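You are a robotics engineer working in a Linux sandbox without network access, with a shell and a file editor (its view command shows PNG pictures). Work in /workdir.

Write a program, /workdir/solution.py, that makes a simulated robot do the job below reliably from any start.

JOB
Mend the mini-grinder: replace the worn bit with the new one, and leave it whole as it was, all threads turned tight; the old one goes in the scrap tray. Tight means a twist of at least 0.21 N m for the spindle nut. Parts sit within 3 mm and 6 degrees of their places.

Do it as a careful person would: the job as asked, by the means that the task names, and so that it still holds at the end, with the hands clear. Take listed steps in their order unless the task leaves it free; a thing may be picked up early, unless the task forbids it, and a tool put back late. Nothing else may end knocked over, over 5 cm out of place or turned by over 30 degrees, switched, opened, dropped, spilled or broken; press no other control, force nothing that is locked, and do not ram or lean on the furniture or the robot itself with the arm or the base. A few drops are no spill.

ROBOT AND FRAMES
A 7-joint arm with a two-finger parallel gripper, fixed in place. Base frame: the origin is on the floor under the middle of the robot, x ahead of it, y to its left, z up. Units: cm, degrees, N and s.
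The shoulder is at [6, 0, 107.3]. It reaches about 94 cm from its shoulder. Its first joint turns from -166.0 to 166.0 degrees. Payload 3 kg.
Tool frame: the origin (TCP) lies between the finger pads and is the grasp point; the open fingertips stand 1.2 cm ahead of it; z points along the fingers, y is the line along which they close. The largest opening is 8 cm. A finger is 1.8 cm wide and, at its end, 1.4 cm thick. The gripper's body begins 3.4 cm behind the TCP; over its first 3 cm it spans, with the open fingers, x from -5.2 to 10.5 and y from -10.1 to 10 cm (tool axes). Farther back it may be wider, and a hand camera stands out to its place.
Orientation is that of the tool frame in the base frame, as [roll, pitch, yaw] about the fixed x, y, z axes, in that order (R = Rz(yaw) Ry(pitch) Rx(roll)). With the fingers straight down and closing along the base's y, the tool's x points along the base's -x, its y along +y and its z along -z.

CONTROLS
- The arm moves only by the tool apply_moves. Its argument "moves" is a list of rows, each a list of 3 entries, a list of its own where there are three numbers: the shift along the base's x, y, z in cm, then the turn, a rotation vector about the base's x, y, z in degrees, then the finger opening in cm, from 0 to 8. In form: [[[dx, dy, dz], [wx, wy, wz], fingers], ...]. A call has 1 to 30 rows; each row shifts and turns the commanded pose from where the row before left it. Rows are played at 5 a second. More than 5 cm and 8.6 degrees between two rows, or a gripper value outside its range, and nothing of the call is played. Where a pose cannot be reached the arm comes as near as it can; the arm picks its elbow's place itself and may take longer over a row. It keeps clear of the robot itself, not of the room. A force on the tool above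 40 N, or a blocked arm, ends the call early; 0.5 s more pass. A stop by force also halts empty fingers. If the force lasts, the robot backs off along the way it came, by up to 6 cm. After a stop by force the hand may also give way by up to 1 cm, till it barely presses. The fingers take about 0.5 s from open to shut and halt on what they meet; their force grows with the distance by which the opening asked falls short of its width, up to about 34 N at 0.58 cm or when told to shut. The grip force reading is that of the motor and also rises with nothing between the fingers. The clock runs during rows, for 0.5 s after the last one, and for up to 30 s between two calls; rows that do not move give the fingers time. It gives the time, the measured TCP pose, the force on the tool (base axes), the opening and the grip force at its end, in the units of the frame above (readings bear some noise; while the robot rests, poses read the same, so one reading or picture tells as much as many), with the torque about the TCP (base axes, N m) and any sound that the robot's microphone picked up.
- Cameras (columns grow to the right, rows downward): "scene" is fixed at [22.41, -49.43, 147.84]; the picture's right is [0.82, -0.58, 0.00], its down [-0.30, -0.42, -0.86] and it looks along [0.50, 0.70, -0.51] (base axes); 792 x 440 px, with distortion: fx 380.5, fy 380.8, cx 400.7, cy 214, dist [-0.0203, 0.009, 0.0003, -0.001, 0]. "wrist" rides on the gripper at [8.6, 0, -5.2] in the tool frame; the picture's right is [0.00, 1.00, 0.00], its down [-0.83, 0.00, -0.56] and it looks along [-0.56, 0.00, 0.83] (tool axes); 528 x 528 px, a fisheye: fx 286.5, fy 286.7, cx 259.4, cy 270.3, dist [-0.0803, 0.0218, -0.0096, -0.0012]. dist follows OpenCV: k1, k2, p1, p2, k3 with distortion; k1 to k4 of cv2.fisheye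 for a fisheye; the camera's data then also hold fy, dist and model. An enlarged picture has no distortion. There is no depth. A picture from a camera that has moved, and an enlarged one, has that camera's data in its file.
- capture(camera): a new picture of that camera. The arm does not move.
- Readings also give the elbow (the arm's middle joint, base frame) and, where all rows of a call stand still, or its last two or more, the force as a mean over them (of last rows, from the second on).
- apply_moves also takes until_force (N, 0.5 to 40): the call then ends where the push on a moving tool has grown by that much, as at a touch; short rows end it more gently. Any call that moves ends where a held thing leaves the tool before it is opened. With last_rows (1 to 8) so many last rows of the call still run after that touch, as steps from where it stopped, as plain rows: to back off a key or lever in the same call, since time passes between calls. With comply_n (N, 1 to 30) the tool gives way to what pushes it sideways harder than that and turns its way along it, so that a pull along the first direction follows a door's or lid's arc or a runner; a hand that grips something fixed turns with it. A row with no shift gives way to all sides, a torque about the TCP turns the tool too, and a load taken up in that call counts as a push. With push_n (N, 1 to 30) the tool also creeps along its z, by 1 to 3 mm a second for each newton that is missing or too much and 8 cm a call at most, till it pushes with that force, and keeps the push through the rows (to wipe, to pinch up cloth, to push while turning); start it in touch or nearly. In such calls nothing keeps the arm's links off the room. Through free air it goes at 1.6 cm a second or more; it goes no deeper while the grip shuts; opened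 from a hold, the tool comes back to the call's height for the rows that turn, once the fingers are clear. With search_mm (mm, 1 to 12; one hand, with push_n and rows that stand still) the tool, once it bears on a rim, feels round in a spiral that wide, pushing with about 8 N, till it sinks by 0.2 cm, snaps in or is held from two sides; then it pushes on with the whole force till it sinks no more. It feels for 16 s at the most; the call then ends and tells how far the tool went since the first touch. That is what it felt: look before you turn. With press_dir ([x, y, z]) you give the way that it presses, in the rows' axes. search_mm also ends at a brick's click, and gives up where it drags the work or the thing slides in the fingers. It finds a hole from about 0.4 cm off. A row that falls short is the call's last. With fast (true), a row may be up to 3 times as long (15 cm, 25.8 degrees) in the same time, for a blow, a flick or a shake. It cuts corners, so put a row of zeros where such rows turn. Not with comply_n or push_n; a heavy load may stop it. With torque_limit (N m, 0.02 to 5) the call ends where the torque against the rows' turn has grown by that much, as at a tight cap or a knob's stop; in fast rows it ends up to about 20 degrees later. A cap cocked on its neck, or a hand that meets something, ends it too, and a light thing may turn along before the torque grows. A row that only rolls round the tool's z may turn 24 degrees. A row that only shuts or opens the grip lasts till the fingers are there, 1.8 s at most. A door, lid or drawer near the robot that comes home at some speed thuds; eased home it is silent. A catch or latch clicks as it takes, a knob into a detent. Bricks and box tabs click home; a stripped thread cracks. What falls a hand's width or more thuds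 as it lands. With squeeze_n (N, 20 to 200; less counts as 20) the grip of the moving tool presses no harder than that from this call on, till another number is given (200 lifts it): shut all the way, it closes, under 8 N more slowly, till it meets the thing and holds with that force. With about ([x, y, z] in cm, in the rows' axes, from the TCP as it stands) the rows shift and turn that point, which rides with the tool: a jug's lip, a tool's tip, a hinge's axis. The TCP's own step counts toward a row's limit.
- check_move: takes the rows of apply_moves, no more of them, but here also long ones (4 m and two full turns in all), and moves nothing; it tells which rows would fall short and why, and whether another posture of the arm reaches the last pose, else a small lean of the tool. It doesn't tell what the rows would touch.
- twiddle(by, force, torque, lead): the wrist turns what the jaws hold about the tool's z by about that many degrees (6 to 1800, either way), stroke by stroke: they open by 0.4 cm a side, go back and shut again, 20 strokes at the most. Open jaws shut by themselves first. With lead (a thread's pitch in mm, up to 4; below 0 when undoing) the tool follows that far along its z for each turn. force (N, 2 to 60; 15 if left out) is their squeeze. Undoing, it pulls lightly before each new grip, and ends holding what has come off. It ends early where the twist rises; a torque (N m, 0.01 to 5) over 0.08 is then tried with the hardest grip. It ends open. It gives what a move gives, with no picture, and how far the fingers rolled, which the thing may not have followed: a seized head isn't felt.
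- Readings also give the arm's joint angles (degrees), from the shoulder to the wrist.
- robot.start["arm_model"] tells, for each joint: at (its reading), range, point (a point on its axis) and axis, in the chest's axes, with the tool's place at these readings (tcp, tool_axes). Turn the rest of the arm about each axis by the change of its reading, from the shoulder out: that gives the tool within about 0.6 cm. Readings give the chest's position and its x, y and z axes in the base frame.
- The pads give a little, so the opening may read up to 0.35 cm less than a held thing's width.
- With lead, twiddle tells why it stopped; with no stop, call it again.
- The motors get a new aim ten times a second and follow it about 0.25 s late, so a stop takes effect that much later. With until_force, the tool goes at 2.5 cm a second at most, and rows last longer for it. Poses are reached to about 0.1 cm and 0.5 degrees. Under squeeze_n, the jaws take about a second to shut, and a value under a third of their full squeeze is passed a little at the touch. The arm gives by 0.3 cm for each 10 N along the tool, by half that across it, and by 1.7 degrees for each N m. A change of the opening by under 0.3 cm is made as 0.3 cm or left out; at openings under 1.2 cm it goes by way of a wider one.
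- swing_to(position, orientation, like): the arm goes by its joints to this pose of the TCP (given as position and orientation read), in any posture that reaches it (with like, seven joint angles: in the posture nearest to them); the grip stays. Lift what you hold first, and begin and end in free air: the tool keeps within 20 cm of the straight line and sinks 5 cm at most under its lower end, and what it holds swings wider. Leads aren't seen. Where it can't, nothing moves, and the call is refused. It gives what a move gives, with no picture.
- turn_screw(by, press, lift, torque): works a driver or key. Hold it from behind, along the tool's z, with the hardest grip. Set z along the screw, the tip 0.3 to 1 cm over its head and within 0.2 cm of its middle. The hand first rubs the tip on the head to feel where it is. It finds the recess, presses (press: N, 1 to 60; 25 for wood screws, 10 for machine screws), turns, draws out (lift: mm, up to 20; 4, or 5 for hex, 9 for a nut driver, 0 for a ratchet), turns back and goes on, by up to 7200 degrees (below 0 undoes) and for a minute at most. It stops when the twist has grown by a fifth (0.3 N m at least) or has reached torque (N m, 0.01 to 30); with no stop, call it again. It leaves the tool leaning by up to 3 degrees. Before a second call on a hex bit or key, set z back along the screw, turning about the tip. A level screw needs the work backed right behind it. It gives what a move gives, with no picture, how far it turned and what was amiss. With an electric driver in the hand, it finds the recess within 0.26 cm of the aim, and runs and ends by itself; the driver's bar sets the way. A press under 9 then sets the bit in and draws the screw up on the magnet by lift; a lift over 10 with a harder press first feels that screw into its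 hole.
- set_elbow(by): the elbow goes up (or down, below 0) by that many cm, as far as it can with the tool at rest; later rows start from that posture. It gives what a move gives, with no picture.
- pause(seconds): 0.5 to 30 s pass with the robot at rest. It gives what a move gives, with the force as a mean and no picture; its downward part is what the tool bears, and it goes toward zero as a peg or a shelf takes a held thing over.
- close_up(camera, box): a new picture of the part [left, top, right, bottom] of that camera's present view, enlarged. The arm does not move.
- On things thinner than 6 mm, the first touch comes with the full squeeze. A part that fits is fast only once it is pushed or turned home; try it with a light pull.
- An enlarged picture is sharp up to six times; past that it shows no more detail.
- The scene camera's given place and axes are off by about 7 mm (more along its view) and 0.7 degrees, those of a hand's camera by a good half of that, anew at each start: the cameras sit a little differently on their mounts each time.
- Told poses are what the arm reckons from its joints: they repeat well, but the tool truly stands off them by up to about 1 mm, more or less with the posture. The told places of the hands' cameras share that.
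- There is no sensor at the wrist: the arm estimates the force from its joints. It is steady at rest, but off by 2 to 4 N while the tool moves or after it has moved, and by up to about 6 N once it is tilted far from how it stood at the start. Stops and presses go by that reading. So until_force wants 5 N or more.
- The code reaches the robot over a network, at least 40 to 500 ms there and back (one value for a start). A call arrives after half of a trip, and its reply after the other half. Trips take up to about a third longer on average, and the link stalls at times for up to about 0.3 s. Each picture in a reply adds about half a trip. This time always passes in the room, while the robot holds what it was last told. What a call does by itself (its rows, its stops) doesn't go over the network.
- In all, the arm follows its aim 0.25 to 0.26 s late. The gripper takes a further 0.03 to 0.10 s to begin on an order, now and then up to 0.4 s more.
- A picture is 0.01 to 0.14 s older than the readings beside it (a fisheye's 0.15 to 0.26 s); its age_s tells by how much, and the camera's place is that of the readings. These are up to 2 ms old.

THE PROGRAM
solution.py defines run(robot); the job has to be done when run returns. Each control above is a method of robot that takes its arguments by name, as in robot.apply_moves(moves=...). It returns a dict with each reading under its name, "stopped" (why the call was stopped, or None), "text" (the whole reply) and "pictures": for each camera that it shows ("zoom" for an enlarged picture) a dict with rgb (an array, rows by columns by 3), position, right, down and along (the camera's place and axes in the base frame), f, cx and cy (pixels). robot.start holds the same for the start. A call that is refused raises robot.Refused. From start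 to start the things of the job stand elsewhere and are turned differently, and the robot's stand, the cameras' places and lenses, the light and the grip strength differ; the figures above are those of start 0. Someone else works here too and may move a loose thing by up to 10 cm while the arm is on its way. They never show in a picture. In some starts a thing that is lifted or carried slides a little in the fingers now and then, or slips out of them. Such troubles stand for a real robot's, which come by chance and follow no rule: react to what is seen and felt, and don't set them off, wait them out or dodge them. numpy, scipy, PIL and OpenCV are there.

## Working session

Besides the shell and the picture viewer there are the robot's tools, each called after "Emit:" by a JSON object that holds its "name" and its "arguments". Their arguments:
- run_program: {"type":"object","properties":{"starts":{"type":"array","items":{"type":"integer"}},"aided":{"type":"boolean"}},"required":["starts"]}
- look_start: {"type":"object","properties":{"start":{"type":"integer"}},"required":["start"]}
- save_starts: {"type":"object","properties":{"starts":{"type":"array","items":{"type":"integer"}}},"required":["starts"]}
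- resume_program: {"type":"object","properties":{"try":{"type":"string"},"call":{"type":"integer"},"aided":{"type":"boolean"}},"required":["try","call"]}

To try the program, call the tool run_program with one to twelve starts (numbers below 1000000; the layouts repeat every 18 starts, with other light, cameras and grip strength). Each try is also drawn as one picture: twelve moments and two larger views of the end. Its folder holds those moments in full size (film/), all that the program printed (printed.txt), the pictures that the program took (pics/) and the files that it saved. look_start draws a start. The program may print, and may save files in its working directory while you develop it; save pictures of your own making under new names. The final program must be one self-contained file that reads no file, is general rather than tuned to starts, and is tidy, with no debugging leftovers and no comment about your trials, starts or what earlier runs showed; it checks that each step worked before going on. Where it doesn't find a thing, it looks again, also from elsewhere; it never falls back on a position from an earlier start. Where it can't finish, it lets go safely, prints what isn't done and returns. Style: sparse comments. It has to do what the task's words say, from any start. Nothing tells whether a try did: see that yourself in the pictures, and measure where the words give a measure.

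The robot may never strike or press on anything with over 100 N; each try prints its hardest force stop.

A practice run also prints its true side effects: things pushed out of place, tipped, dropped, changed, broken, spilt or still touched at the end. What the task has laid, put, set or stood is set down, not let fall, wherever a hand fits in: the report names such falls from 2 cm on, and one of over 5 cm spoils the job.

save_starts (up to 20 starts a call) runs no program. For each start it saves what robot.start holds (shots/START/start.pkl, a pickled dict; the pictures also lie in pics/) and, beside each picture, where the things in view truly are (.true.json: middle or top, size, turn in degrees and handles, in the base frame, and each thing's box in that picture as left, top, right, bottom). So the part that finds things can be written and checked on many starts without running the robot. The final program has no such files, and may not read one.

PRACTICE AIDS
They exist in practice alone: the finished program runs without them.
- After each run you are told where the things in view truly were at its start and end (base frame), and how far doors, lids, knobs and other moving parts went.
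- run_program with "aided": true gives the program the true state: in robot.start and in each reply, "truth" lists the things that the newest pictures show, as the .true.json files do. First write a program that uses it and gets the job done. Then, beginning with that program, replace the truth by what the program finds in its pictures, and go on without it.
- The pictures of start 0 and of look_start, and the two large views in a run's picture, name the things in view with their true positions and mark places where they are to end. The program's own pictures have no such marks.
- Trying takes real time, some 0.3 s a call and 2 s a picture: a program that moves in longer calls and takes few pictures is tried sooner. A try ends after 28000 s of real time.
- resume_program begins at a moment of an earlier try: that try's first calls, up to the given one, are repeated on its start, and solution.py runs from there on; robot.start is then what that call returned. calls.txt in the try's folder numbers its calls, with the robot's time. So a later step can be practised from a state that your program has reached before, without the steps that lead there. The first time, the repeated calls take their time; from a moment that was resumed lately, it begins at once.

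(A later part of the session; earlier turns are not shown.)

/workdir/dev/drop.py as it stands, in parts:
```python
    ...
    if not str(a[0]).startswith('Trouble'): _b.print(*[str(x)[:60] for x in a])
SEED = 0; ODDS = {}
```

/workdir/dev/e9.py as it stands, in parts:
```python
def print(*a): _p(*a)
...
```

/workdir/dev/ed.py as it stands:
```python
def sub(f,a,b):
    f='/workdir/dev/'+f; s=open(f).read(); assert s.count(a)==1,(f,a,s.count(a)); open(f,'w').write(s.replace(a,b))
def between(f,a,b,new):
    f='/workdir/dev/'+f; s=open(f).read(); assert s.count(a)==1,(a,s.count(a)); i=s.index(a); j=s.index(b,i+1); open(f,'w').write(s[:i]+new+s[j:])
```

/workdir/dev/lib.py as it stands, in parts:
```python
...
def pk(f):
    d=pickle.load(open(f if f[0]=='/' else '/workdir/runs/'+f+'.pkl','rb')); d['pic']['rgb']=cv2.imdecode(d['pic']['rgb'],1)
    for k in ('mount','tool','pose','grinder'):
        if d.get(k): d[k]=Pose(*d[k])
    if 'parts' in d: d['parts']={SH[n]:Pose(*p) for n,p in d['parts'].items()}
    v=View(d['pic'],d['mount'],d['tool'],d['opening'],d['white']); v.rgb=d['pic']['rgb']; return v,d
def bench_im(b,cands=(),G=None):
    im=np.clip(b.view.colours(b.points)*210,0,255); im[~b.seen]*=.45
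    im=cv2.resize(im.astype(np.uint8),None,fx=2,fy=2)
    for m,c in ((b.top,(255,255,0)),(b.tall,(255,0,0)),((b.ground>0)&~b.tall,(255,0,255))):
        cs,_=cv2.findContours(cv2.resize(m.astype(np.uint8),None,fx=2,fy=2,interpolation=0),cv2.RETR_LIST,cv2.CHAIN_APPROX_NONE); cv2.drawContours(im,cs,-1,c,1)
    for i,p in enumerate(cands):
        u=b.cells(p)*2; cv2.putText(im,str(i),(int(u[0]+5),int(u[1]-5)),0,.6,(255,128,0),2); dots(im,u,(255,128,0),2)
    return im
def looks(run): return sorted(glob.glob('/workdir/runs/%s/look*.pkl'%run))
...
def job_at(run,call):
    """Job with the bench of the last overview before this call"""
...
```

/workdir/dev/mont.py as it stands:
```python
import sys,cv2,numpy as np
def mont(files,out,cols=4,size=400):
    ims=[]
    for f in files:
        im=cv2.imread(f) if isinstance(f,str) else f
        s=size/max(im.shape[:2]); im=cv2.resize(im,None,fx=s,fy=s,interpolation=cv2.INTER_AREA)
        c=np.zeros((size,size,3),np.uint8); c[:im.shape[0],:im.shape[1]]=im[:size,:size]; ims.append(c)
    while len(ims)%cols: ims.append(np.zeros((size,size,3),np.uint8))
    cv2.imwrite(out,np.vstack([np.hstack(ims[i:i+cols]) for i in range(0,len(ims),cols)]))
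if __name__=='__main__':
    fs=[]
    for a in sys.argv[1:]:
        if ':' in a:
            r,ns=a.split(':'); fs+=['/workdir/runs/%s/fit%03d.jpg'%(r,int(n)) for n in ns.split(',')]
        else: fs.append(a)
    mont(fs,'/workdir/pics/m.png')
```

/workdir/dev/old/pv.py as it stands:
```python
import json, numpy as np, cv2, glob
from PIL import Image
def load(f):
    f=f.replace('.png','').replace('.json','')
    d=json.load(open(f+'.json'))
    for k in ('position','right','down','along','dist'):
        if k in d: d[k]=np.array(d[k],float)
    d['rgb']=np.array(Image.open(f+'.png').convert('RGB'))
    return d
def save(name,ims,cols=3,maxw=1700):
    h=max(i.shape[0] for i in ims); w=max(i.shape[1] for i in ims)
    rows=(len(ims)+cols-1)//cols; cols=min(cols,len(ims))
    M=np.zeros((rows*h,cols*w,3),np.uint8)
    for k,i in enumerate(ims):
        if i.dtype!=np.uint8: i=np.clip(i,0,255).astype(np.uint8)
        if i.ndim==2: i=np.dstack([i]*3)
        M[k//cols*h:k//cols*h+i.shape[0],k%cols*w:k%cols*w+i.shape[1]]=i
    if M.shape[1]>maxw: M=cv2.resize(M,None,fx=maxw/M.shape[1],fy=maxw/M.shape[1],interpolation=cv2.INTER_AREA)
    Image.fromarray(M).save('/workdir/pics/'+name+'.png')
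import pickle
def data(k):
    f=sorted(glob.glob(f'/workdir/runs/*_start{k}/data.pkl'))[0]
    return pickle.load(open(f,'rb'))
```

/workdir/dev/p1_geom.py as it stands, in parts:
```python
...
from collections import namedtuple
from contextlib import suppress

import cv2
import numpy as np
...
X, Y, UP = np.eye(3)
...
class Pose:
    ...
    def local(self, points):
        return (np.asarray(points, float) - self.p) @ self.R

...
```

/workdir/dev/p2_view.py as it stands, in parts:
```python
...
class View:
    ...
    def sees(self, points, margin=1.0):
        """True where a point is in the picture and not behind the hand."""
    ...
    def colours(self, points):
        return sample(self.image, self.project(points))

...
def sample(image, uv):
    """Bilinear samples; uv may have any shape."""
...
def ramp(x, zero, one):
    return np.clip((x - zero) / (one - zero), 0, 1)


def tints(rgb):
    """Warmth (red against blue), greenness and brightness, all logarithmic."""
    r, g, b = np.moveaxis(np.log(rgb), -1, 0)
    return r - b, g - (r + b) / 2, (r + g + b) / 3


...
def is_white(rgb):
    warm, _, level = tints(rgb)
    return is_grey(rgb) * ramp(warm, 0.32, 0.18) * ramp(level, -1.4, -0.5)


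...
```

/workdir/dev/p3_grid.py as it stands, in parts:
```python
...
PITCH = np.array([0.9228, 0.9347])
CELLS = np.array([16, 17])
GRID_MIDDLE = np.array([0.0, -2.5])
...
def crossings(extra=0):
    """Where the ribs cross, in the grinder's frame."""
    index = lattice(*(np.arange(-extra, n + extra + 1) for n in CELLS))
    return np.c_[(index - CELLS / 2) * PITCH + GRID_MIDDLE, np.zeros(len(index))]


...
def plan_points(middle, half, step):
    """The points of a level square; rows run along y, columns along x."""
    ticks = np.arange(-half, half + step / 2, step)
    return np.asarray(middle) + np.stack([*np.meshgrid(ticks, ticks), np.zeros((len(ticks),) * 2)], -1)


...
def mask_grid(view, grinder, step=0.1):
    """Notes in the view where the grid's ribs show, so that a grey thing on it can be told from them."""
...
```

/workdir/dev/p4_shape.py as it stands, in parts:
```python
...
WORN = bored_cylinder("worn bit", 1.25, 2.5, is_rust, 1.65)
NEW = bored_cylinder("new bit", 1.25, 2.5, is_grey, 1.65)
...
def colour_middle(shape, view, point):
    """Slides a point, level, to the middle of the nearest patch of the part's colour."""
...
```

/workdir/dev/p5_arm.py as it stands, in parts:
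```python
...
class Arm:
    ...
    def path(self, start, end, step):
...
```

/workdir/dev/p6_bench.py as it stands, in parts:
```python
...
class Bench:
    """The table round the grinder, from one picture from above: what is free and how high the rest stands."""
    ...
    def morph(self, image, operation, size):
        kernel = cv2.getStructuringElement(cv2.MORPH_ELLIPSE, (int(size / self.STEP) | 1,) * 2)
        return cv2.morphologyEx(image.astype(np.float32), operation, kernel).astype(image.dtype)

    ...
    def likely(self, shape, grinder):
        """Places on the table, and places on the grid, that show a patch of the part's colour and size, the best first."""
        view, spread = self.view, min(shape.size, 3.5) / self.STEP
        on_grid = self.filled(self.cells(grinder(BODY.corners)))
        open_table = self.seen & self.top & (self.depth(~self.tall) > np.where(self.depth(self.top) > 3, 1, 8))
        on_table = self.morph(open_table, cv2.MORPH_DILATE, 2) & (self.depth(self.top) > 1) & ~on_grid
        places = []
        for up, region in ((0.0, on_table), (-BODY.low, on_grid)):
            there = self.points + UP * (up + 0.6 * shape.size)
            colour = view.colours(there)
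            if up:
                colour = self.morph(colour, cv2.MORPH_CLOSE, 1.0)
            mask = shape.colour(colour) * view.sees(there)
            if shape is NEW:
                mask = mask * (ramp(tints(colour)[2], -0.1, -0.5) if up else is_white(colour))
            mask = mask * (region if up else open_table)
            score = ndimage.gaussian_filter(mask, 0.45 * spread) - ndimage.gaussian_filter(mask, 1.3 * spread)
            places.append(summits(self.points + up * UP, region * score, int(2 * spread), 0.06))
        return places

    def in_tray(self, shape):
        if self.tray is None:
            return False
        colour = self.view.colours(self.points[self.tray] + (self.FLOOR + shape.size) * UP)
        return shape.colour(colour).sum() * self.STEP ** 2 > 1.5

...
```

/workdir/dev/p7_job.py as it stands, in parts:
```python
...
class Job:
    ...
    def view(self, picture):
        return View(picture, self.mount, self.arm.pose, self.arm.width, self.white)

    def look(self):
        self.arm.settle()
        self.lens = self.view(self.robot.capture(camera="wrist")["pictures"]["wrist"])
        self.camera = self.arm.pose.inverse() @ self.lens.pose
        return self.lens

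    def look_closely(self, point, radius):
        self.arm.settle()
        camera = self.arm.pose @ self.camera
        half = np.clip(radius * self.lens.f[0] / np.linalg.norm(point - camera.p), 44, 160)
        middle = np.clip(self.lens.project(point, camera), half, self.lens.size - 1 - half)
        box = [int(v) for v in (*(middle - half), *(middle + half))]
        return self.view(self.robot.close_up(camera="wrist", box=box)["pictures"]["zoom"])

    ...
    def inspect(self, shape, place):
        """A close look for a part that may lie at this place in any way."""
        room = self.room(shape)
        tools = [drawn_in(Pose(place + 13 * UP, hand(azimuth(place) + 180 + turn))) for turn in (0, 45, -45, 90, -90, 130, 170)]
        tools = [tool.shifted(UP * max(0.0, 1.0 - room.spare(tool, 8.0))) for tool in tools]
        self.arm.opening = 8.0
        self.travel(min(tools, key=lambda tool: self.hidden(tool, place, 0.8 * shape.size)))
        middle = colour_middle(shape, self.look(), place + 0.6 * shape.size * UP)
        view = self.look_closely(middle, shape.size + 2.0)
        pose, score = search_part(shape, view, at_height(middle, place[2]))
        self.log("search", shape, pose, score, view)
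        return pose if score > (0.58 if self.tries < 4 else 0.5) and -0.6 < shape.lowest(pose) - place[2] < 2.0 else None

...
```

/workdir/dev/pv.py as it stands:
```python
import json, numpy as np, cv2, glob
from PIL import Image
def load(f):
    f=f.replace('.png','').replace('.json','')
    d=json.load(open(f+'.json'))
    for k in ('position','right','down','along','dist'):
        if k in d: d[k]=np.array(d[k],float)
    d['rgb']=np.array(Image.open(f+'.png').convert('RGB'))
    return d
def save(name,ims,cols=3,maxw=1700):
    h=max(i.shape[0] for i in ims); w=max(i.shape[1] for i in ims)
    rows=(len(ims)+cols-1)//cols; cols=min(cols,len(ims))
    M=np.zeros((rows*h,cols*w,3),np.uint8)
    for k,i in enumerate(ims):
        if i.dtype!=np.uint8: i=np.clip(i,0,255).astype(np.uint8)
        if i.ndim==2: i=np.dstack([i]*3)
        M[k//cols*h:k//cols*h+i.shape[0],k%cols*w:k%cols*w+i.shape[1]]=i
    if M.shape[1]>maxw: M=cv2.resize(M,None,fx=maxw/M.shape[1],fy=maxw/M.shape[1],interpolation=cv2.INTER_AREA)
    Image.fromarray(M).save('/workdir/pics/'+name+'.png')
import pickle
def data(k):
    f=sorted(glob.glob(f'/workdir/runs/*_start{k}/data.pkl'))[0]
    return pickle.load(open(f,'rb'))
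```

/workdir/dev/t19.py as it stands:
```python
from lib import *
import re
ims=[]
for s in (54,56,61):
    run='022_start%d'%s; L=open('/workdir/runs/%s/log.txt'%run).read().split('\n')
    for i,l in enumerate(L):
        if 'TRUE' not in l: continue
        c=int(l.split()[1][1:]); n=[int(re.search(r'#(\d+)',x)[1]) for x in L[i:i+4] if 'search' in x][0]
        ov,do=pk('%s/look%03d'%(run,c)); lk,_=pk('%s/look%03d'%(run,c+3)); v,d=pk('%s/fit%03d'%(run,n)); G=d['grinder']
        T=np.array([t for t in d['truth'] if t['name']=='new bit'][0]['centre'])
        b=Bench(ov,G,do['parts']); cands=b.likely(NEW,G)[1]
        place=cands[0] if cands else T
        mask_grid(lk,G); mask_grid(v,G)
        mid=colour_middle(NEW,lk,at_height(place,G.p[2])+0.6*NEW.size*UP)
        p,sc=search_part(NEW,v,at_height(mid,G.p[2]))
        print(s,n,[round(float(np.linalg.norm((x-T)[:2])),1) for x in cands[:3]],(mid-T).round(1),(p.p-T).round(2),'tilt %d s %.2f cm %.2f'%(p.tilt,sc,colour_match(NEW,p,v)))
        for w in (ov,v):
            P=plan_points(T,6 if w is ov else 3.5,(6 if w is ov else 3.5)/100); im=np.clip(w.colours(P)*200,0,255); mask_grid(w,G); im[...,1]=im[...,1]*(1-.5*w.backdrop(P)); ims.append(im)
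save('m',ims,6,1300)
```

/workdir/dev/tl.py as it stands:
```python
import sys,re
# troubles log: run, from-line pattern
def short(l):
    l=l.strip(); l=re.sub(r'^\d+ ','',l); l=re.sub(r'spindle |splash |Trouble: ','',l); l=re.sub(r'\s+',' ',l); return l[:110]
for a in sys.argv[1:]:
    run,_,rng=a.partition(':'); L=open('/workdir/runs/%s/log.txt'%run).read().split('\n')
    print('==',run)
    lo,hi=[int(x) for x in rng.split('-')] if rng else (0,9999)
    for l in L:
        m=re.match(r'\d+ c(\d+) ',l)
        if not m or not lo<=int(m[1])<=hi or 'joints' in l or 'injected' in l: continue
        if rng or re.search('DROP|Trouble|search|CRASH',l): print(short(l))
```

View /workdir/pics/m.png

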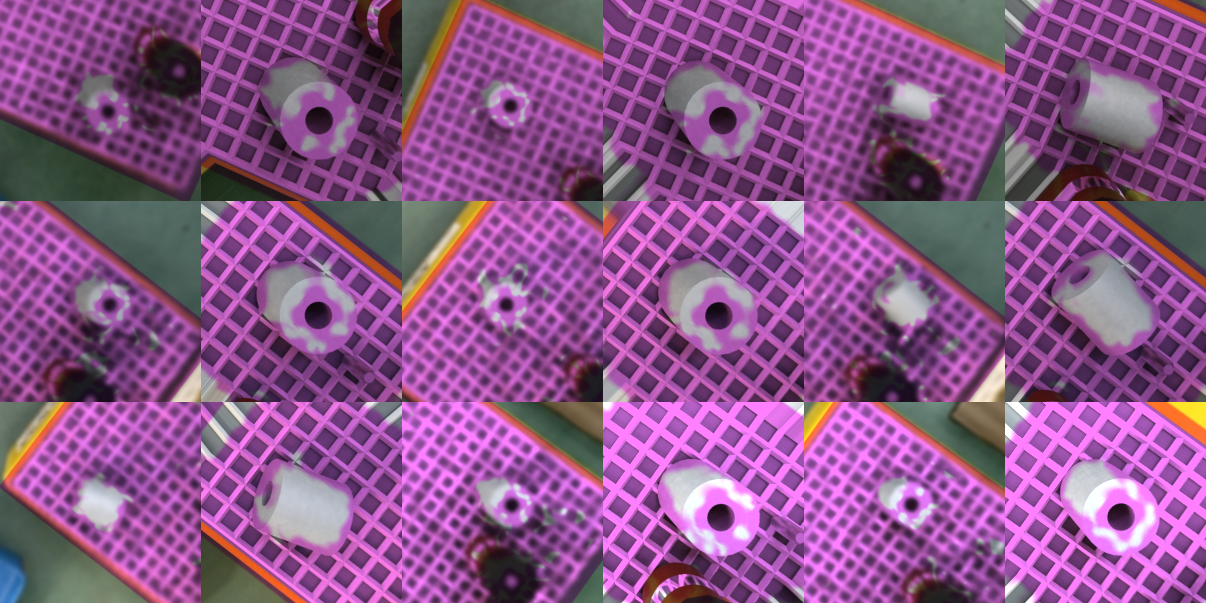

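```bash
cd /workdir/dev; cat > /tmp/e.py <<'EOF'
import sys; sys.path.insert(0,'/workdir/dev')
from ed import *
between('p3_grid.py','def mask_grid','def solve_mount','''def mask_grid(view, grinder, step=0.1):
    """Notes in the view where the grid's ribs show, so that a grey thing on it can be told from them."""
    plan = plan_points(np.zeros(3), 12.0, step)
    level = tints(view.colours(grinder(plan)))[2]
    level -= ndimage.gaussian_filter(level, 0.4 / step)
    waves = np.cos(2 * np.pi * (plan - crossings()[0])[..., :2] / PITCH) * level[..., None]
    ribbed = ndimage.gaussian_filter(waves, (0.35 / step, 0.35 / step, 0)).min(-1)
    inside = ((np.abs(plan[..., :2] - GRID_MIDDLE) - CELLS * PITCH / 2).max(-1) < -0.3) & view.sees(grinder(plan))
    usual = np.percentile([*ribbed[inside], 0.01], 60)
    bare = np.float32(np.where(inside, ramp(ribbed / usual, 0.3, 0.6), 1.0))
    bare = cv2.morphologyEx(bare, cv2.MORPH_OPEN, cv2.getStructuringElement(cv2.MORPH_ELLIPSE, (int(1.5 / step),) * 2))
    eye = grinder.local(view.pose.p)

    def backdrop(points):
        ray = grinder.local(points) - eye
        return sample(bare, ((eye - ray * eye[2] / ray[..., 2:])[..., :2] + 12.0) / step)

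    view.backdrop = backdrop


''')
EOF
python3 /tmp/e.py; python3 t19.py
```

```text
54 7 [5.9, 1.8, 5.7] [ 0.5  0.6 -0.1] [0.05 0.06 0.2 ] tilt 0 s 0.85 cm 0.86
54 10 [13.3, 2.0, 5.6] [ 4.6  9.7 -0.1] [4.6  9.75 0.07] tilt 0 s 0.00 cm 0.00
54 13 [1.8, 10.3, 6.2] [ 0.3  0.6 -0.2] [0.07 0.08 0.13] tilt 89 s 0.74 cm 0.78
56 7 [10.1, 2.8, 3.5] [-1.1  7.6 -0.1] [1.86 4.66 0.82] tilt 83 s 0.13 cm 0.20
56 10 [9.0, 6.9, 9.4] [ 6.5  7.5 -0.1] [6.49 7.54 0.12] tilt 0 s 0.00 cm 0.00
56 13 [3.1, 8.0, 10.3] [ 0.4  0.  -0.2] [-0.08 -0.03  0.06] tilt 89 s 0.80 cm 0.83
56 19 [11.9, 1.8, 9.0] [10.7 -0.5 -0.2] [10.72 -0.45  0.02] tilt 0 s 0.00 cm 0.00
61 7 [5.2] [ 0.5  5.9 -0.2] [-0.63  3.66  1.44] tilt 6 s 0.47 cm 0.68
61 10 [6.9] [ 2.7  8.2 -0.2] [0.71 4.51 1.09] tilt 36 s 0.21 cm 0.37
```

View /workdir/pics/m.png

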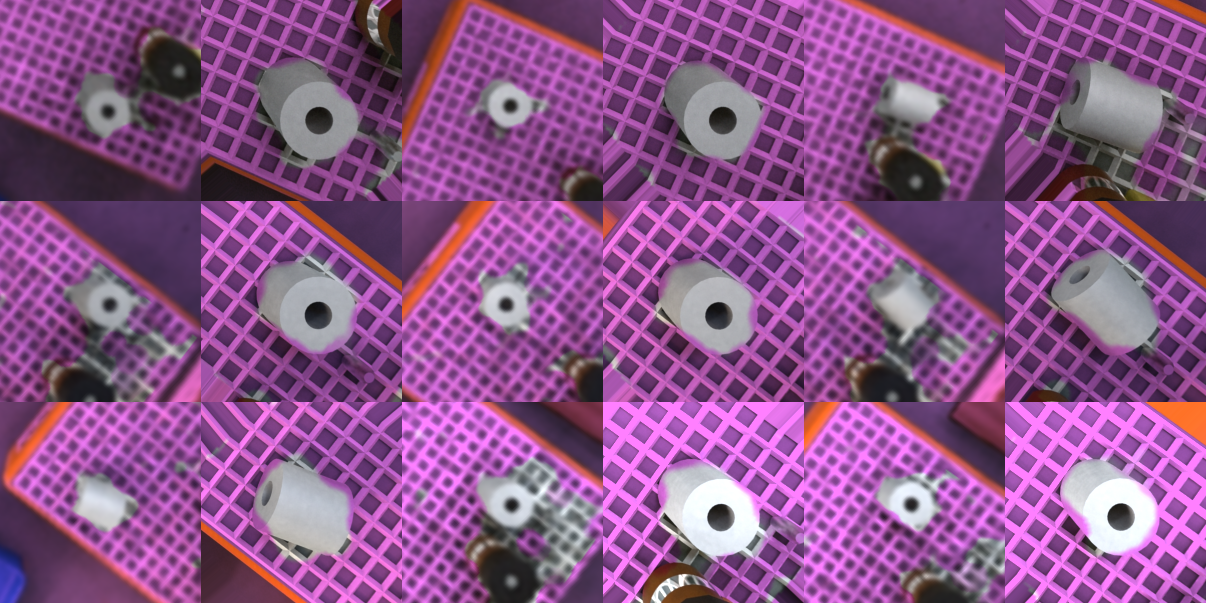

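```bash
cd /workdir/dev; cat > /tmp/e.py <<'EOF'
import sys; sys.path.insert(0,'/workdir/dev')
from ed import *
between('p3_grid.py','    inside = ((np.abs(plan','    bare = cv2.morph','''    beyond = (np.abs(plan[..., :2] - GRID_MIDDLE) - CELLS * PITCH / 2).max(-1)
    inside = (beyond < -0.3) & view.sees(grinder(plan))
    usual = np.percentile([*ribbed[inside], 0.01], 60)
    bare = np.float32(np.where(inside, ramp(ribbed / usual, 0.25, 0.55), beyond < 1.3))
''')
between('p6_bench.py','            colour = view.colours(there)\n','            score = ndimage.gaussian_filter(mask, 0.45','''            colour = view.colours(there)
            if shape is NEW:
                mask = shape.colour(colour) * is_white(colour) * (1 - view.backdrop(there) if up else 1)
            else:
                mask = shape.colour(self.morph(colour, cv2.MORPH_CLOSE, 1.0) if up else colour)
            mask = mask * view.sees(there) * (region if up else open_table)
''')
sub('p6_bench.py','''        places = []
        for up,''','''        mask_grid(view, grinder)
        places = []
        for up,''')
EOF
python3 /tmp/e.py; python3 t19.py
```

```text
54 7 [0.4, 9.4] [ 0.2  0.4 -0.1] [0.04 0.05 0.22] tilt 0 s 0.84 cm 0.86
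54 10 [0.1, 10.6, 6.4] [ 0.3  0.4 -0.1] [0.14 0.13 0.2 ] tilt 0 s 0.85 cm 0.88
54 13 [0.4, 6.9] [ 0.3  0.6 -0.2] [0.07 0.08 0.12] tilt 89 s 0.73 cm 0.76
56 7 [0.2, 8.3, 4.5] [ 0.4  0.2 -0.1] [0.   0.05 0.15] tilt 0 s 0.77 cm 0.80
56 10 [0.3, 9.5, 10.8] [ 0.2 -0.  -0.1] [-0.03  0.    0.15] tilt 0 s 0.78 cm 0.80
56 13 [0.2, 13.4, 6.9] [ 0.3 -0.  -0.2] [-0.08 -0.03  0.06] tilt 89 s 0.79 cm 0.82
56 19 [0.3, 9.5, 12.4] [ 0.   0.2 -0.2] [-0.06  0.09  0.11] tilt 89 s 0.75 cm 0.81
61 7 [1.6, 4.5, 7.9] [ 0.3  0.4 -0.2] [0.01 0.02 0.11] tilt 0 s 0.76 cm 0.80
61 10 [0.6, 6.2, 9.9] [ 0.3 -0.  -0.2] [-0.01  0.01  0.11] tilt 0 s 0.79 cm 0.83
```

```bash
cd /workdir/dev; cat > /tmp/e.py <<'EOF'
import sys; sys.path.insert(0,'/workdir/dev')
from ed import *
sub('p7_job.py','''        middle = colour_middle(shape, self.look(), place + 0.6 * shape.size * UP)
        view = self.look_closely(middle, shape.size + 2.0)
''','''        masked = shape is NEW and place[2] > self.grinder.p[2] - 1
        view = self.look()
        middle = colour_middle(shape, mask_grid(view, self.grinder) if masked else view, place + 0.6 * shape.size * UP)
        view = self.look_closely(middle, shape.size + 2.0)
        view = mask_grid(view, self.grinder) if masked else view
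''')
sub('p3_grid.py','''    view.backdrop = backdrop
''','''    view = copy(view)
    view.backdrop = backdrop
    return view
''')
sub('p3_grid.py','''"""Notes in the view where the grid's ribs show, so that a grey thing on it can be told from them."""''','''"""The view with a note of where the grid's ribs show, so that a grey thing on it can be told from them."""''')
sub('p1_geom.py','from contextlib import suppress\n','from contextlib import suppress\nfrom copy import copy\n')
sub('p6_bench.py','        mask_grid(view, grinder)\n','')
sub('p6_bench.py','view, spread = self.view, min','view, spread = mask_grid(self.view, grinder), min')
EOF
python3 /tmp/e.py; sed -i 's/^SEED = 0; ODDS = {}/SEED = 1; ODDS = {}/' drop.py; ./build.sh dbg.py drop.py
```

```text
1571 ../solution.py
```

Emit:
{"name": "run_program", "arguments": {"starts": [62,63,64,65,66,67,68,69], "aided": true}}

```text
start 62: the program ran to its end; ended at 900 s after 445 calls; force stops 0; side effects: none; picture: runs/023_start62/film.png
truly, at the start (base frame, cm): mini-grinder middle [42.6, 38.2, 78.8], turned -27.0 degrees; new bit middle [63.6, 36.6, 74.2], turned 46.0 degrees; splash hood middle [44.0, 41.0, 83.9], turned -27.0 degrees; spindle nut middle [43.7, 40.4, 84.1], turned -27.0 degrees; worn bit middle [43.7, 40.4, 82.1], turned -27.0 degrees; mini scrap top [33.0, 61.9, 73.4], turned -45.0 degrees; spares board middle [56.3, 20.1, 74.0], turned -26.0 degrees
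truly, at the end (base frame, cm): mini-grinder middle [42.5, 38.3, 78.8], turned -27.0 degrees; new bit middle [43.6, 40.5, 82.1], turned 6.0 degrees; splash hood middle [43.9, 41.1, 83.9], turned -27.0 degrees; spindle nut middle [43.6, 40.5, 84.1], turned -41.0 degrees; worn bit middle [33.1, 61.9, 74.6], turned -27.0 degrees; mini scrap top [33.0, 61.9, 73.4], turned -45.0 degrees; spares board middle [56.3, 20.1, 74.0], turned -26.0 degrees; grinder leaflet middle [69.1, 51.7, 86.3], turned -46.0 degrees; scrap tray middle [33.0, 61.9, 74.4], turned -45.0 degrees
Done.

start 63: the program ran to its end; ended at 889 s after 420 calls; force stops 0; side effects: none; picture: runs/023_start63/film.png
truly, at the start (base frame, cm): mini-grinder middle [59.1, 46.1, 78.8], turned -39.0 degrees; new bit middle [75.4, 29.8, 75.2], turned 31.0 degrees; splash hood middle [61.1, 48.5, 83.9], turned -39.0 degrees; spindle nut middle [60.6, 48.0, 84.1], turned -39.0 degrees; worn bit middle [60.6, 48.0, 82.1], turned -39.0 degrees; mini scrap top [43.9, 61.9, 73.4], turned -36.0 degrees
truly, at the end (base frame, cm): mini-grinder middle [59.1, 46.1, 78.8], turned -39.0 degrees; new bit middle [60.7, 48.0, 82.1], turned 176.0 degrees; splash hood middle [61.1, 48.6, 83.9], turned -39.0 degrees; spindle nut middle [60.6, 48.0, 84.1], turned 124.0 degrees; worn bit middle [44.2, 61.8, 74.6], turned -32.0 degrees; mini scrap top [43.9, 61.9, 73.4], turned -36.0 degrees; grinder leaflet middle [72.8, 68.4, 86.3], turned -45.0 degrees; scrap tray middle [43.9, 61.9, 74.4], turned -36.0 degrees; spares board middle [72.7, 25.0, 74.0], turned -11.0 degrees
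Done.

start 64: the program ran to its end; ended at 645 s after 295 calls; force stops 0; side effects: none; picture: runs/023_start64/film.png
truly, at the start (base frame, cm): mini-grinder middle [51.8, 52.1, 78.8], turned -12.0 degrees; new bit middle [69.4, 45.6, 74.2], turned 46.0 degrees; splash hood middle [52.4, 55.2, 83.9], turned -12.0 degrees; spindle nut middle [52.3, 54.5, 84.1], turned -12.0 degrees; worn bit middle [52.3, 54.5, 82.1], turned -12.0 degrees; mini scrap top [43.0, 76.9, 73.4], turned -50.0 degrees; spares board middle [64.0, 30.7, 74.0], turned -62.0 degrees
truly, at the end (base frame, cm): 
Not done: put the worn bit in the scrap tray; fit the new bit; screw t

start 65: the program ran to its end; ended at 880 s after 422 calls; force stops 0; side effects: none; picture: runs/023_start65/film.png
truly, at the start (base frame, cm): mini-grinder middle [66.5, 45.7, 78.8], turned -58.0 degrees; new bit middle [70.8, 20.4, 74.2], turned -55.0 degrees; splash hood middle [69.2, 47.4, 83.9], turned -58.0 degrees; spindle nut middle [68.6, 47.0, 84.1], turned -58.0 degrees; worn bit middle [68.6, 47.0, 82.1], turned -58.0 degrees; mini scrap top [48.6, 62.1, 73.4], turned -62.0 degrees; scrap tray middle [48.6, 62.1, 74.4], turned -62.0 degrees
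truly, at the end (base frame, cm): mini-grinder middle [66.5, 45.8, 78.8], turned -58.0 degrees; new bit middle [68.6, 47.2, 82.1], turned 0.0 degrees; splash hood middle [69.2, 47.5, 83.9], turned -57.0 degrees; spindle nut middle [68.6, 47.1, 84.1], turned 89.0 degrees; worn bit middle [48.6, 62.1, 74.6], turned -165.0 degrees; mini scrap top [48.6, 62.1, 73.4], turned -62.0 degrees; grinder leaflet middle [84.0, 63.6, 86.3], turned -46.0 degrees; spares board middle [77.8, 25.6, 74.0], turned -55.0 degrees; scrap tray middle [48.6, 62.1, 74.4], turned -62.0 degrees
Done.

start 66: the program ran to its end; ended at 882 s after 400 calls; force stops 0; side effects: none; picture: runs/023_start66/film.png
truly, at the start (base frame, cm): mini-grinder middle [56.1, 45.1, 78.8], turned -51.0 degrees; new bit middle [69.6, 35.4, 74.2], turned 14.0 degrees; splash hood middle [58.5, 47.1, 83.9], turned -51.0 degrees; spindle nut middle [58.0, 46.6, 84.1], turned -51.0 degrees; worn bit middle [58.0, 46.6, 82.1], turned -51.0 degrees; mini scrap top [33.6, 53.0, 73.4], turned -5.0 degrees; scrap tray middle [33.6, 53.0, 74.4], turned -5.0 degrees
truly, at the end (base frame, cm): mini-grinder middle [56.1, 45.2, 78.8], turned -51.0 degrees; new bit middle [57.9, 46.6, 82.1], turned 62.0 degrees; splash hood middle [58.5, 47.1, 83.9], turned -51.0 degrees; spindle nut middle [58.0, 46.7, 84.1], turned 45.0 degrees; worn bit middle [33.7, 52.8, 74.6], turned -51.0 degrees; mini scrap top [33.6, 53.0, 73.4], turned -5.0 degrees; grinder leaflet middle [71.2, 65.1, 86.3], turned -38.0 degrees; scrap tray middle [33.6, 53.0, 74.4], turned -5.0 degrees; spares board middle [75.0, 23.9, 74.0], turned -54.0 degrees
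Done.

start 67: the program ran to its end; ended at 902 s after 459 calls; force stops 0; side effects: none; picture: runs/023_start67/film.png
truly, at the start (base frame, cm): mini-grinder middle [56.3, 53.8, 78.8], turned -8.0 degrees; new bit middle [67.7, 29.4, 74.2], turned -122.0 degrees; splash hood middle [56.8, 57.0, 83.9], turned -8.0 degrees; spindle nut middle [56.7, 56.2, 84.1], turned -8.0 degrees; worn bit middle [56.7, 56.2, 82.1], turned -8.0 degrees; mini scrap top [41.2, 68.7, 73.4], turned -49.0 degrees
truly, at the end (base frame, cm): mini-grinder middle [56.3, 53.9, 78.8], turned -8.0 degrees; new bit middle [56.7, 56.2, 82.1], turned 49.0 degrees; splash hood middle [56.7, 57.0, 83.9], turned -9.0 degrees; spindle nut middle [56.7, 56.2, 84.1], turned -30.0 degrees; worn bit middle [41.4, 68.5, 74.6], turned 4.0 degrees; mini scrap top [41.2, 68.7, 73.4], turned -49.0 degrees; scrap tray middle [41.2, 68.7, 74.4], turned -49.0 degrees; spares board middle [75.2, 41.8, 74.0], turned -38.0 degrees; grinder leaflet middle [67.4, 81.0, 86.3], turned -38.0 degrees
Done.

start 68: the program ran to its end; ended at 499 s after 261 calls; force stops 0; side effects: none; picture: runs/023_start68/film.png
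truly, at the start (base frame, cm): mini-grinder middle [62.5, 36.9, 78.8], turned -37.0 degrees; new bit middle [81.4, 37.5, 74.2], turned -98.0 degrees; splash hood middle [64.4, 39.5, 83.9], turned -37.0 degrees; spindle nut middle [64.0, 38.9, 84.1], turned -37.0 degrees; worn bit middle [64.0, 38.9, 82.1], turned -37.0 degrees; mini scrap top [42.9, 50.1, 73.4], turned -66.0 degrees
truly, at the end (base frame, cm): mini-grinder middle [62.5, 37.0, 78.8], turned -36.0 degrees; new bit middle [77.5, 38.3, 74.3], turned -84.0 degrees; splash hood middle [54.9, 57.0, 76.3], turned -37.0 degrees; spindle nut middle [43.0, 38.5, 73.7], turned 42.0 degrees; worn bit middle [42.7, 49.9, 74.6], turned -37.0 degrees; mini scrap top [42.9, 50.1, 73.4], turned -66.0 degrees; spares board middle [75.6, 21.4, 74.0], turned -51.0 degrees; grinder leaflet middle [80.9, 62.6, 86.3], turned -49.0 degrees; scrap tray middle [42.9, 50.1, 74.4], turned -66.0 degrees
Not done: fit the new bit; screw the nut on tight; fit the hood; see t

start 69: the program ran to its end; ended at 807 s after 388 calls; force stops 0; side effects: none; picture: runs/023_start69/film.png
truly, at the start (base frame, cm): mini-grinder middle [62.3, 36.9, 78.8], turned -61.0 degrees; new bit middle [78.1, 31.8, 74.2], turned 47.0 degrees; splash hood middle [65.0, 38.4, 83.9], turned -61.0 degrees; worn bit middle [64.4, 38.1, 82.1], turned -61.0 degrees; mini scrap top [54.9, 57.3, 73.4], turned -11.0 degrees
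truly, at the end (base frame, cm): mini-grinder middle [62.3, 36.7, 78.8], turned -61.0 degrees; new bit middle [64.4, 37.9, 82.1], turned 113.0 degrees; splash hood middle [65.0, 38.2, 83.9], turned -61.0 degrees; spindle nut middle [64.4, 37.9, 84.1], turned 174.0 degrees; worn bit middle [54.8, 57.1, 74.6], turned 128.0 degrees; mini scrap top [54.9, 57.3, 73.4], turned -11.0 degrees; scrap tray middle [54.9, 57.3, 74.4], turned -11.0 degrees; spares board middle [88.8, 30.4, 74.0], turned -40.0 degrees
Done.
```

```bash
cd /workdir/dev; python3 tl.py 023_start64 023_start68; for s in 62 63 65 66 67 69; do echo "== $s"; grep -E "Trouble|DROP" ../runs/023_start$s/log.txt | grep -v injected | cut -c1-90 | sed 's/^[0-9]* //'; done
```

```text
== 023_start64
c34 #1 search new bit [69.39 45.63 74.34] tilt 0 s0.86 err [-0.01 0.03 0.14]
c78 DROP nut at [ 0.36 -1.44 10.31]
c86 #7 search nut [37.18 57.5 73.74] tilt 82 s0.11 err [-15.32 7.6 -7.56]
c90 #8 search nut [52.42 49.83 81.57] tilt 1 s0.82 err [-0.08 -0.07 0.27]
c125 DROP worn bit at [-1.67 2.52 7.39]
c133 #14 search worn bit [63.28 31.32 75.24] tilt 90 s0.03
c138 #15 search worn bit [49.9 56.7 81.85] tilt 90 s0.96
c161 the worn bit is not in the tray
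c169 #19 search worn bit [43. 77.2 74.25] tilt 84 s0.60 err [ 0. 0.5 -0.35]
c172 the worn bit is not where it was
c182 #21 search worn bit [42.95 77.12 74.37] tilt 85 s0.61 err [-0.05 0.42 -0.23]
c204 the worn bit is not in the tray
c212 #25 search worn bit [37.69 58.05 74.85] tilt 90 s0.05 err [ -5.11 -18.15 0.15]
c216 #26 search worn bit [42.69 76.28 74.74] tilt 90 s0.75 err [-0.11 0.08 0.04]
c238 the worn bit is not in the tray
c246 #30 search worn bit [41.56 75.38 74.33] tilt 85 s0.61 err [-0.04 0.38 -0.37]
c249 the worn bit is not where it was
c258 #32 search worn bit [41.9 75.95 73.62] tilt 47 s0.58 err [ 0.3 0.95 -1.08]
c264 #33 search worn bit [64.23 31.77 75.33] tilt 89 s0.03 err [ 22.63 -43.23 0.63]
c274 #34 search worn bit [31.95 59.04 74.84] tilt 90 s0.01 err [ -9.65 -15.96 0.14]
c278 #35 search worn bit [38.69 58.78 73.35] tilt 90 s0.10 err [ -2.91 -16.22 -1.35]
c287 #36 search worn bit [37.66 58.28 74.21] tilt 90 s0.12 err [ -3.94 -16.72 -0.49]
c291 #37 search worn bit [38.96 62.79 74.19] tilt 76 s0.00 err [ -2.64 -12.21 -0.51]
c294 the worn bit was not found
== 023_start68
c34 #1 search new bit [81.35 37.53 74.18] tilt 0 s0.97 err [-0.05 0.03 -0.02]
c79 DROP nut at [-13.19 -10.45 7.44]
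c87 #7 search nut [43. 38.43 73.7 ] tilt 0 s0.91 err [-0. -0.07 0. ]
c130 DROP new bit at [3.92 2.29 7.97]
c139 #13 search new bit [77.51 38.29 74.21] tilt 90 s0.98 err [ 0.01 -0.01 -0.09]
c139 there is no room to take the new bit
c147 #14 search new bit [24.96 89.88 74.97] tilt 88 s0.14 err [-52.54 51.58 0.67]
c152 #15 search new bit [64.52 39.29 81.64] tilt 84 s0.29 err [-12.98 0.99 7.34]
c157 #16 search new bit [56.59 12.99 77.03] tilt 84 s0.44 err [-20.91 -25.31 2.73]
c161 #17 search new bit [44.84 24.15 74.1 ] tilt 83 s0.36 err [-32.66 -14.15 -0.2 ]
c168 #18 search new bit [18.26 84.58 74.81] tilt 87 s0.11 err [-59.24 46.28 0.51]
c173 #19 search new bit [67.35 36.06 81.79] tilt 22 s0.01 err [-10.15 -2.24 7.49]
c177 #20 search new bit [72.95 15.85 75.68] tilt 78 s0.01 err [ -4.55 -22.45 1.38]
c181 #21 search new bit [73.93 15.99 74.12] tilt 77 s0.11 err [ -3.57 -22.31 -0.18]
c188 #22 search new bit [77.47 38.3 74.25] tilt 90 s0.99 err [-0.03 -0. -0.05]
c188 there is no room to take the new bit
c197 #23 search new bit [77.5 38.28 74.26] tilt 90 s0.99 err [-0. -0.02 -0.04]
c197 there is no room to take the new bit
c206 #24 search new bit [77.48 38.29 74.23] tilt 90 s0.97 err [-0.02 -0.01 -0.07]
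c206 there is no room to take the new bit
c215 #25 search new bit [77.5 38.3 74.24] tilt 90 s0.97 err [ 0. 0. -0.06]
c215 there is no room to take the new bit
c223 #26 search new bit [44.92 24.27 73.77] tilt 83 s0.36 err [-32.58 -14.03 -0.53]
c227 #27 search new bit [64.38 39.1 81.72] tilt 83 s0.29 err [-13.12 0.8 7.42]
c232 #28 search new bit [56.58 13.04 76.92] tilt 84 s0.43 err [-20.92 -25.26 2.62]
c239 #29 search new bit [24.5 89.45 75. ] tilt 89 s0.12 err [-53. 51.15 0.7 ]
c244 #30 search new bit [68.89 37.52 80.85] tilt 84 s0.00 err [-8.61 -0.78 6.55]
c249 #31 search new bit [19.76 84.31 76.55] tilt 47 s0.40 err [-57.74 46.01 2.25]
c253 #32 search new bit [18.3 84.09 75.28] tilt 86 s0.12 err [-59.2 45.79 0.98]
c260 #33 search new bit [77.47 38.28 74.26] tilt 90 s0.97 err [-0.03 -0.02 -0.04]
c260 there is no room to take the new bit
== 62
c47 Trouble: a move was stopped: stopped in row 8: the held thing left the tool; the co
c68 DROP splash hood at [-13.5   -0.65  11.7 ]
c96 DROP spindle nut at [-6.63 -0.66  9.87]
c147 DROP worn bit at [-18.95  14.32   2.94]
c195 DROP new bit at [8.42 2.47 7.06]
c303 Trouble: the spindle nut is not where it was
c324 DROP spindle nut at [-7.74  1.83  6.59]
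c411 DROP splash hood at [-39.91  -0.24   0.83]
== 63
c49 DROP splash hood at [-17.59 -12.85  10.32]
c99 DROP worn bit at [-21.45   0.43   0.07]
c145 DROP new bit at [14.31 -2.87  7.17]
c221 DROP spindle nut at [  8.92 -13.81   6.68]
c344 DROP splash hood at [-11.1   -8.32  11.65]
c379 Trouble: the splash hood is not where it was
== 65
c77 DROP spindle nut at [-10.74 -18.95   0.77]
c108 DROP worn bit at [-15.51  -6.08   7.34]
c120 Trouble: the worn bit is not where it was
c132 Trouble: the worn bit is not where it was
c145 Trouble: the worn bit is not where it was
c157 Trouble: the worn bit is not where it was
c205 DROP new bit at [ 16.57 -15.54  -0.91]
c225 Trouble: a move was stopped: stopped in row 1: the held thing left the tool; the 
c384 DROP splash hood at [22.01 -3.87 11.71]
== 66
c51 DROP splash hood at [12.91 -9.1  11.61]
c88 DROP spindle nut at [ -3.96 -19.25   5.01]
c138 DROP new bit at [11.65  1.4   7.24]
c213 DROP spindle nut at [ -3.44 -16.27   6.69]
c304 DROP splash hood at [ 6.02  0.37 11.59]
c366 Trouble: the splash hood is not where it was
== 67
c50 DROP splash hood at [-16.79  -5.52  10.3 ]
c100 DROP worn bit at [-0.03 -0.    7.48]
c116 Trouble: the worn bit is not where it was
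c132 Trouble: the worn bit is not where it was
c184 DROP new bit at [ 14.89 -24.83   7.22]
c346 DROP splash hood at [-26.09   2.81   5.9 ]
c379 Trouble: the splash hood is not where it was
c405 Trouble: the grinder is not in view
== 69
c52 DROP splash hood at [19.85 -4.5  11.61]
c79 DROP spindle nut at [-7.32 -5.49  9.33]
c128 DROP worn bit at [-2.74  0.09  7.4 ]
c145 Trouble: the worn bit is not where it was
c163 Trouble: the worn bit is not where it was
c199 Trouble: the worn bit is not in the tray
c219 DROP new bit at [10.02  7.53  7.22]
c350 DROP splash hood at [17.1  -5.19  8.92]
```

```bash
cd /workdir/dev; python3 tl.py 023_start65:108-170 023_start67:100-140 023_start69:128-210; cat > t20.py <<'EOF'
from lib import *
ims=[]
for f in looks('023_start64'):
    c=int(f[-7:-4])
    if c in range(158,163) or c in range(201,206):
        v,d=pk(f); print(c,v.tool.p)
        if v.tool.p[2]>100:
            b=Bench(v,d['grinder'],d['parts']); ims.append(bench_im(b)); print(b.in_tray(WORN))
j=job_at('023_start68',139); ims.append(bench_im(j.bench,[np.array([77.5,38.3,74])]))
save('m2',ims,3,1500)
EOF
python3 t20.py; python3 mont.py 023_start64:18,19,20,21 023_start68:13
```

```text
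== 023_start65
c108 DROP worn bit at [-15.51 -6.08 7.34]
c116 #10 search worn bit [56.7 56.05 74.38] tilt 0 s0.92 err [0. 0.05 0.18]
c120 #11 see worn bit [56.76 55.83 74.92] tilt 3 s0.21 err [ 0.06 -0.17 0.72]
c120 the worn bit is not where it was
c128 #12 search worn bit [56.73 56.07 74.36] tilt 0 s0.93 err [0.03 0.07 0.16]
c132 #13 see worn bit [56.79 55.84 74.87] tilt 3 s0.35 err [ 0.09 -0.16 0.67]
c132 the worn bit is not where it was
c141 #14 search worn bit [56.67 56. 74.52] tilt 0 s0.92 err [-0.03 0. 0.32]
c145 #15 see worn bit [56.74 55.89 74.79] tilt 2 s0.37 err [ 0.04 -0.11 0.59]
c145 the worn bit is not where it was
c153 #16 search worn bit [56.74 56.08 74.35] tilt 0 s0.93 err [0.04 0.08 0.15]
c157 #17 see worn bit [56.8 55.77 75. ] tilt 2 s0.21 err [ 0.1 -0.23 0.8 ]
c157 the worn bit is not where it was
c165 #18 search worn bit [56.75 56.06 74.35] tilt 0 s0.94 err [0.05 0.06 0.15]
c169 #19 see worn bit [56.72 55.93 74.68] tilt 2 s0.44 err [ 0.02 -0.07 0.48]
== 023_start67
c100 DROP worn bit at [-0.03 -0. 7.48]
c108 #10 search worn bit [75.29 42.82 75.06] tilt 89 s0.05 err [ 18.59 -13.48 -7.04]
c113 #11 search worn bit [56.78 56.32 82.78] tilt 25 s0.76 err [0.08 0.02 0.68]
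c116 #12 see worn bit [56.8 56.7 82.67] tilt 29 s0.39 err [0.1 0.4 0.57]
c116 the worn bit is not where it was
c124 #13 search worn bit [75.87 43.15 74.13] tilt 90 s0.05 err [ 19.17 -13.15 -7.97]
c129 #14 search worn bit [56.86 56.38 82.86] tilt 32 s0.76 err [0.16 0.08 0.76]
c132 #15 see worn bit [56.94 56.59 82.81] tilt 34 s0.32 err [0.24 0.29 0.71]
c132 the worn bit is not where it was
c140 #16 search worn bit [75.24 42.79 74.72] tilt 90 s0.05 err [ 18.54 -13.51 -7.38]
== 023_start69
c128 DROP worn bit at [-2.74 0.09 7.4 ]
c137 #14 search worn bit [87.96 30.84 74.17] tilt 90 s0.13 err [ 24.96 -10.66 -7.63]
c142 #15 search worn bit [63.05 41.52 82.78] tilt 28 s0.76 err [0.05 0.02 0.98]
c145 #16 see worn bit [62.99 41.49 82.71] tilt 25 s0.32 err [-0.01 -0.01 0.91]
c145 the worn bit is not where it was
c154 #17 search worn bit [88.34 30.95 74.78] tilt 90 s0.14 err [ 25.34 -10.55 -7.02]
c159 #18 search worn bit [63.19 41.46 82.65] tilt 29 s0.75 err [ 0.19 -0.04 0.85]
c163 #19 see worn bit [63.24 41.37 82.54] tilt 26 s0.31 err [ 0.24 -0.13 0.74]
c163 the worn bit is not where it was
c171 #20 search worn bit [88.43 31. 74.87] tilt 88 s0.12 err [ 25.43 -10.5 -6.93]
c176 #21 search worn bit [63.07 41.42 82. ] tilt 0 s0.92 err [ 0.07 -0.08 0.2 ]
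c179 #22 see worn bit [63.16 41.38 81.95] tilt 0 s0.94 err [ 0.16 -0.12 0.15]
c185 #23 held worn bit [0.46 0.04 0.94] ax [-0.02 -0.02 -1. ] s0.99 err [ 0.21 -0.1 0.09]
c190 #24 held worn bit [ 0.46 -0.02 0.95] ax [-0.02 -0.02 -1. ] s0.97 err [ 0.25 -0.06 0.04]
c199 the worn bit is not in the tray
c210 #25 see new bit [78.22 31.73 74.34] tilt 0 s0.82 err [ 0.12 -0.07 0.14]
161 [ 47.74  49.17 105.14]
False
204 [ 51.52  45.92 105.1 ]
False
```

View /workdir/pics/m2.png

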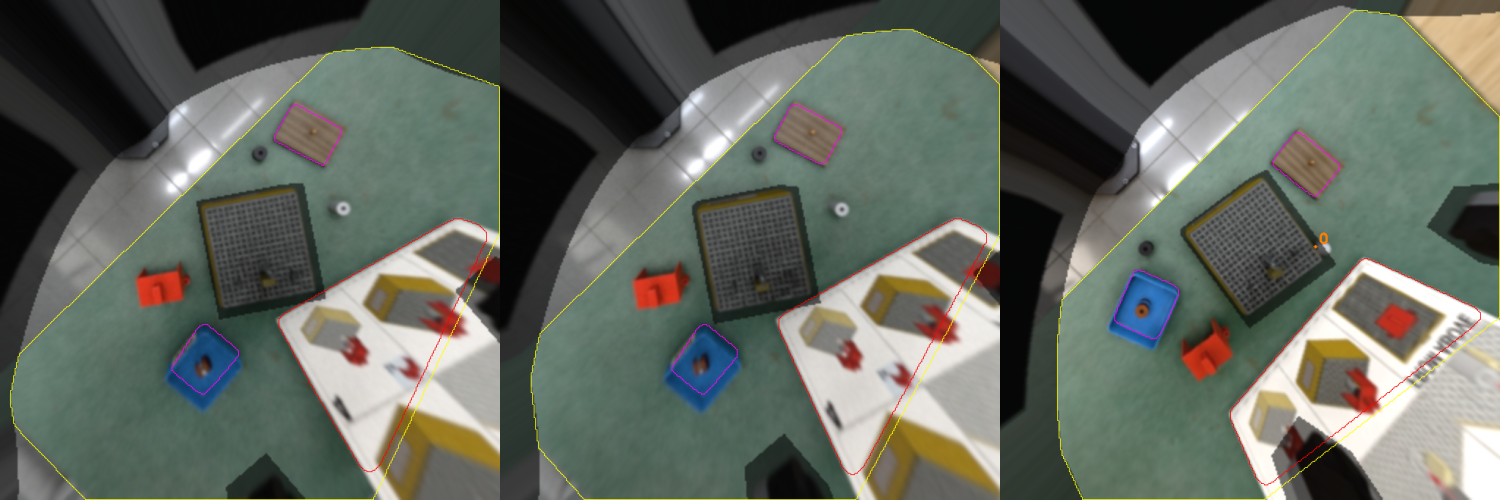

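View /workdir/pics/m.png

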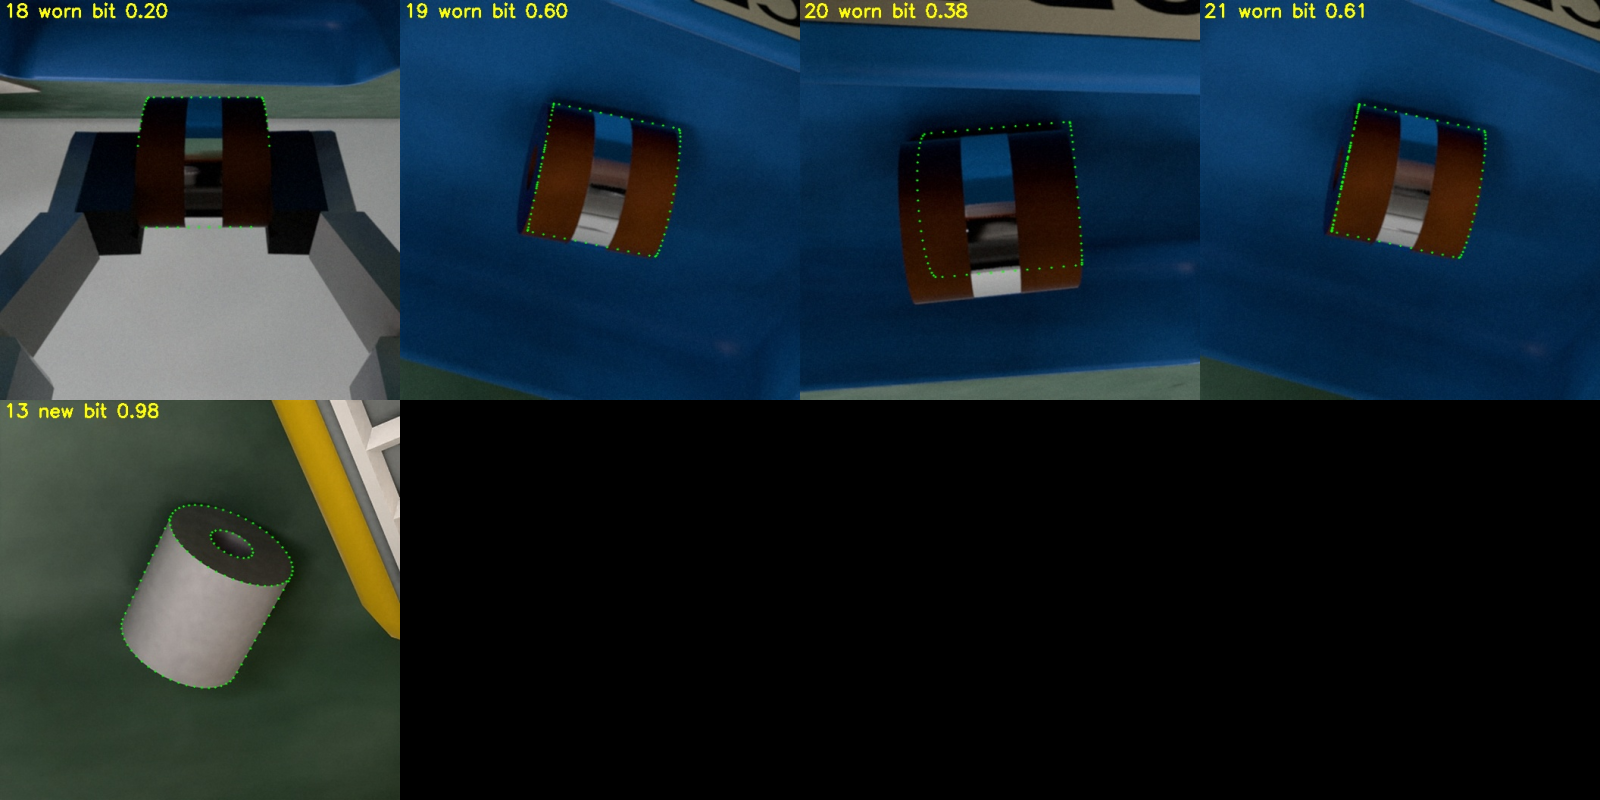

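```bash
cd /workdir/dev; python3 mont.py 023_start65:10,11,19 023_start67:11,12 023_start69:15,16,21
```

```text
(no output)
```

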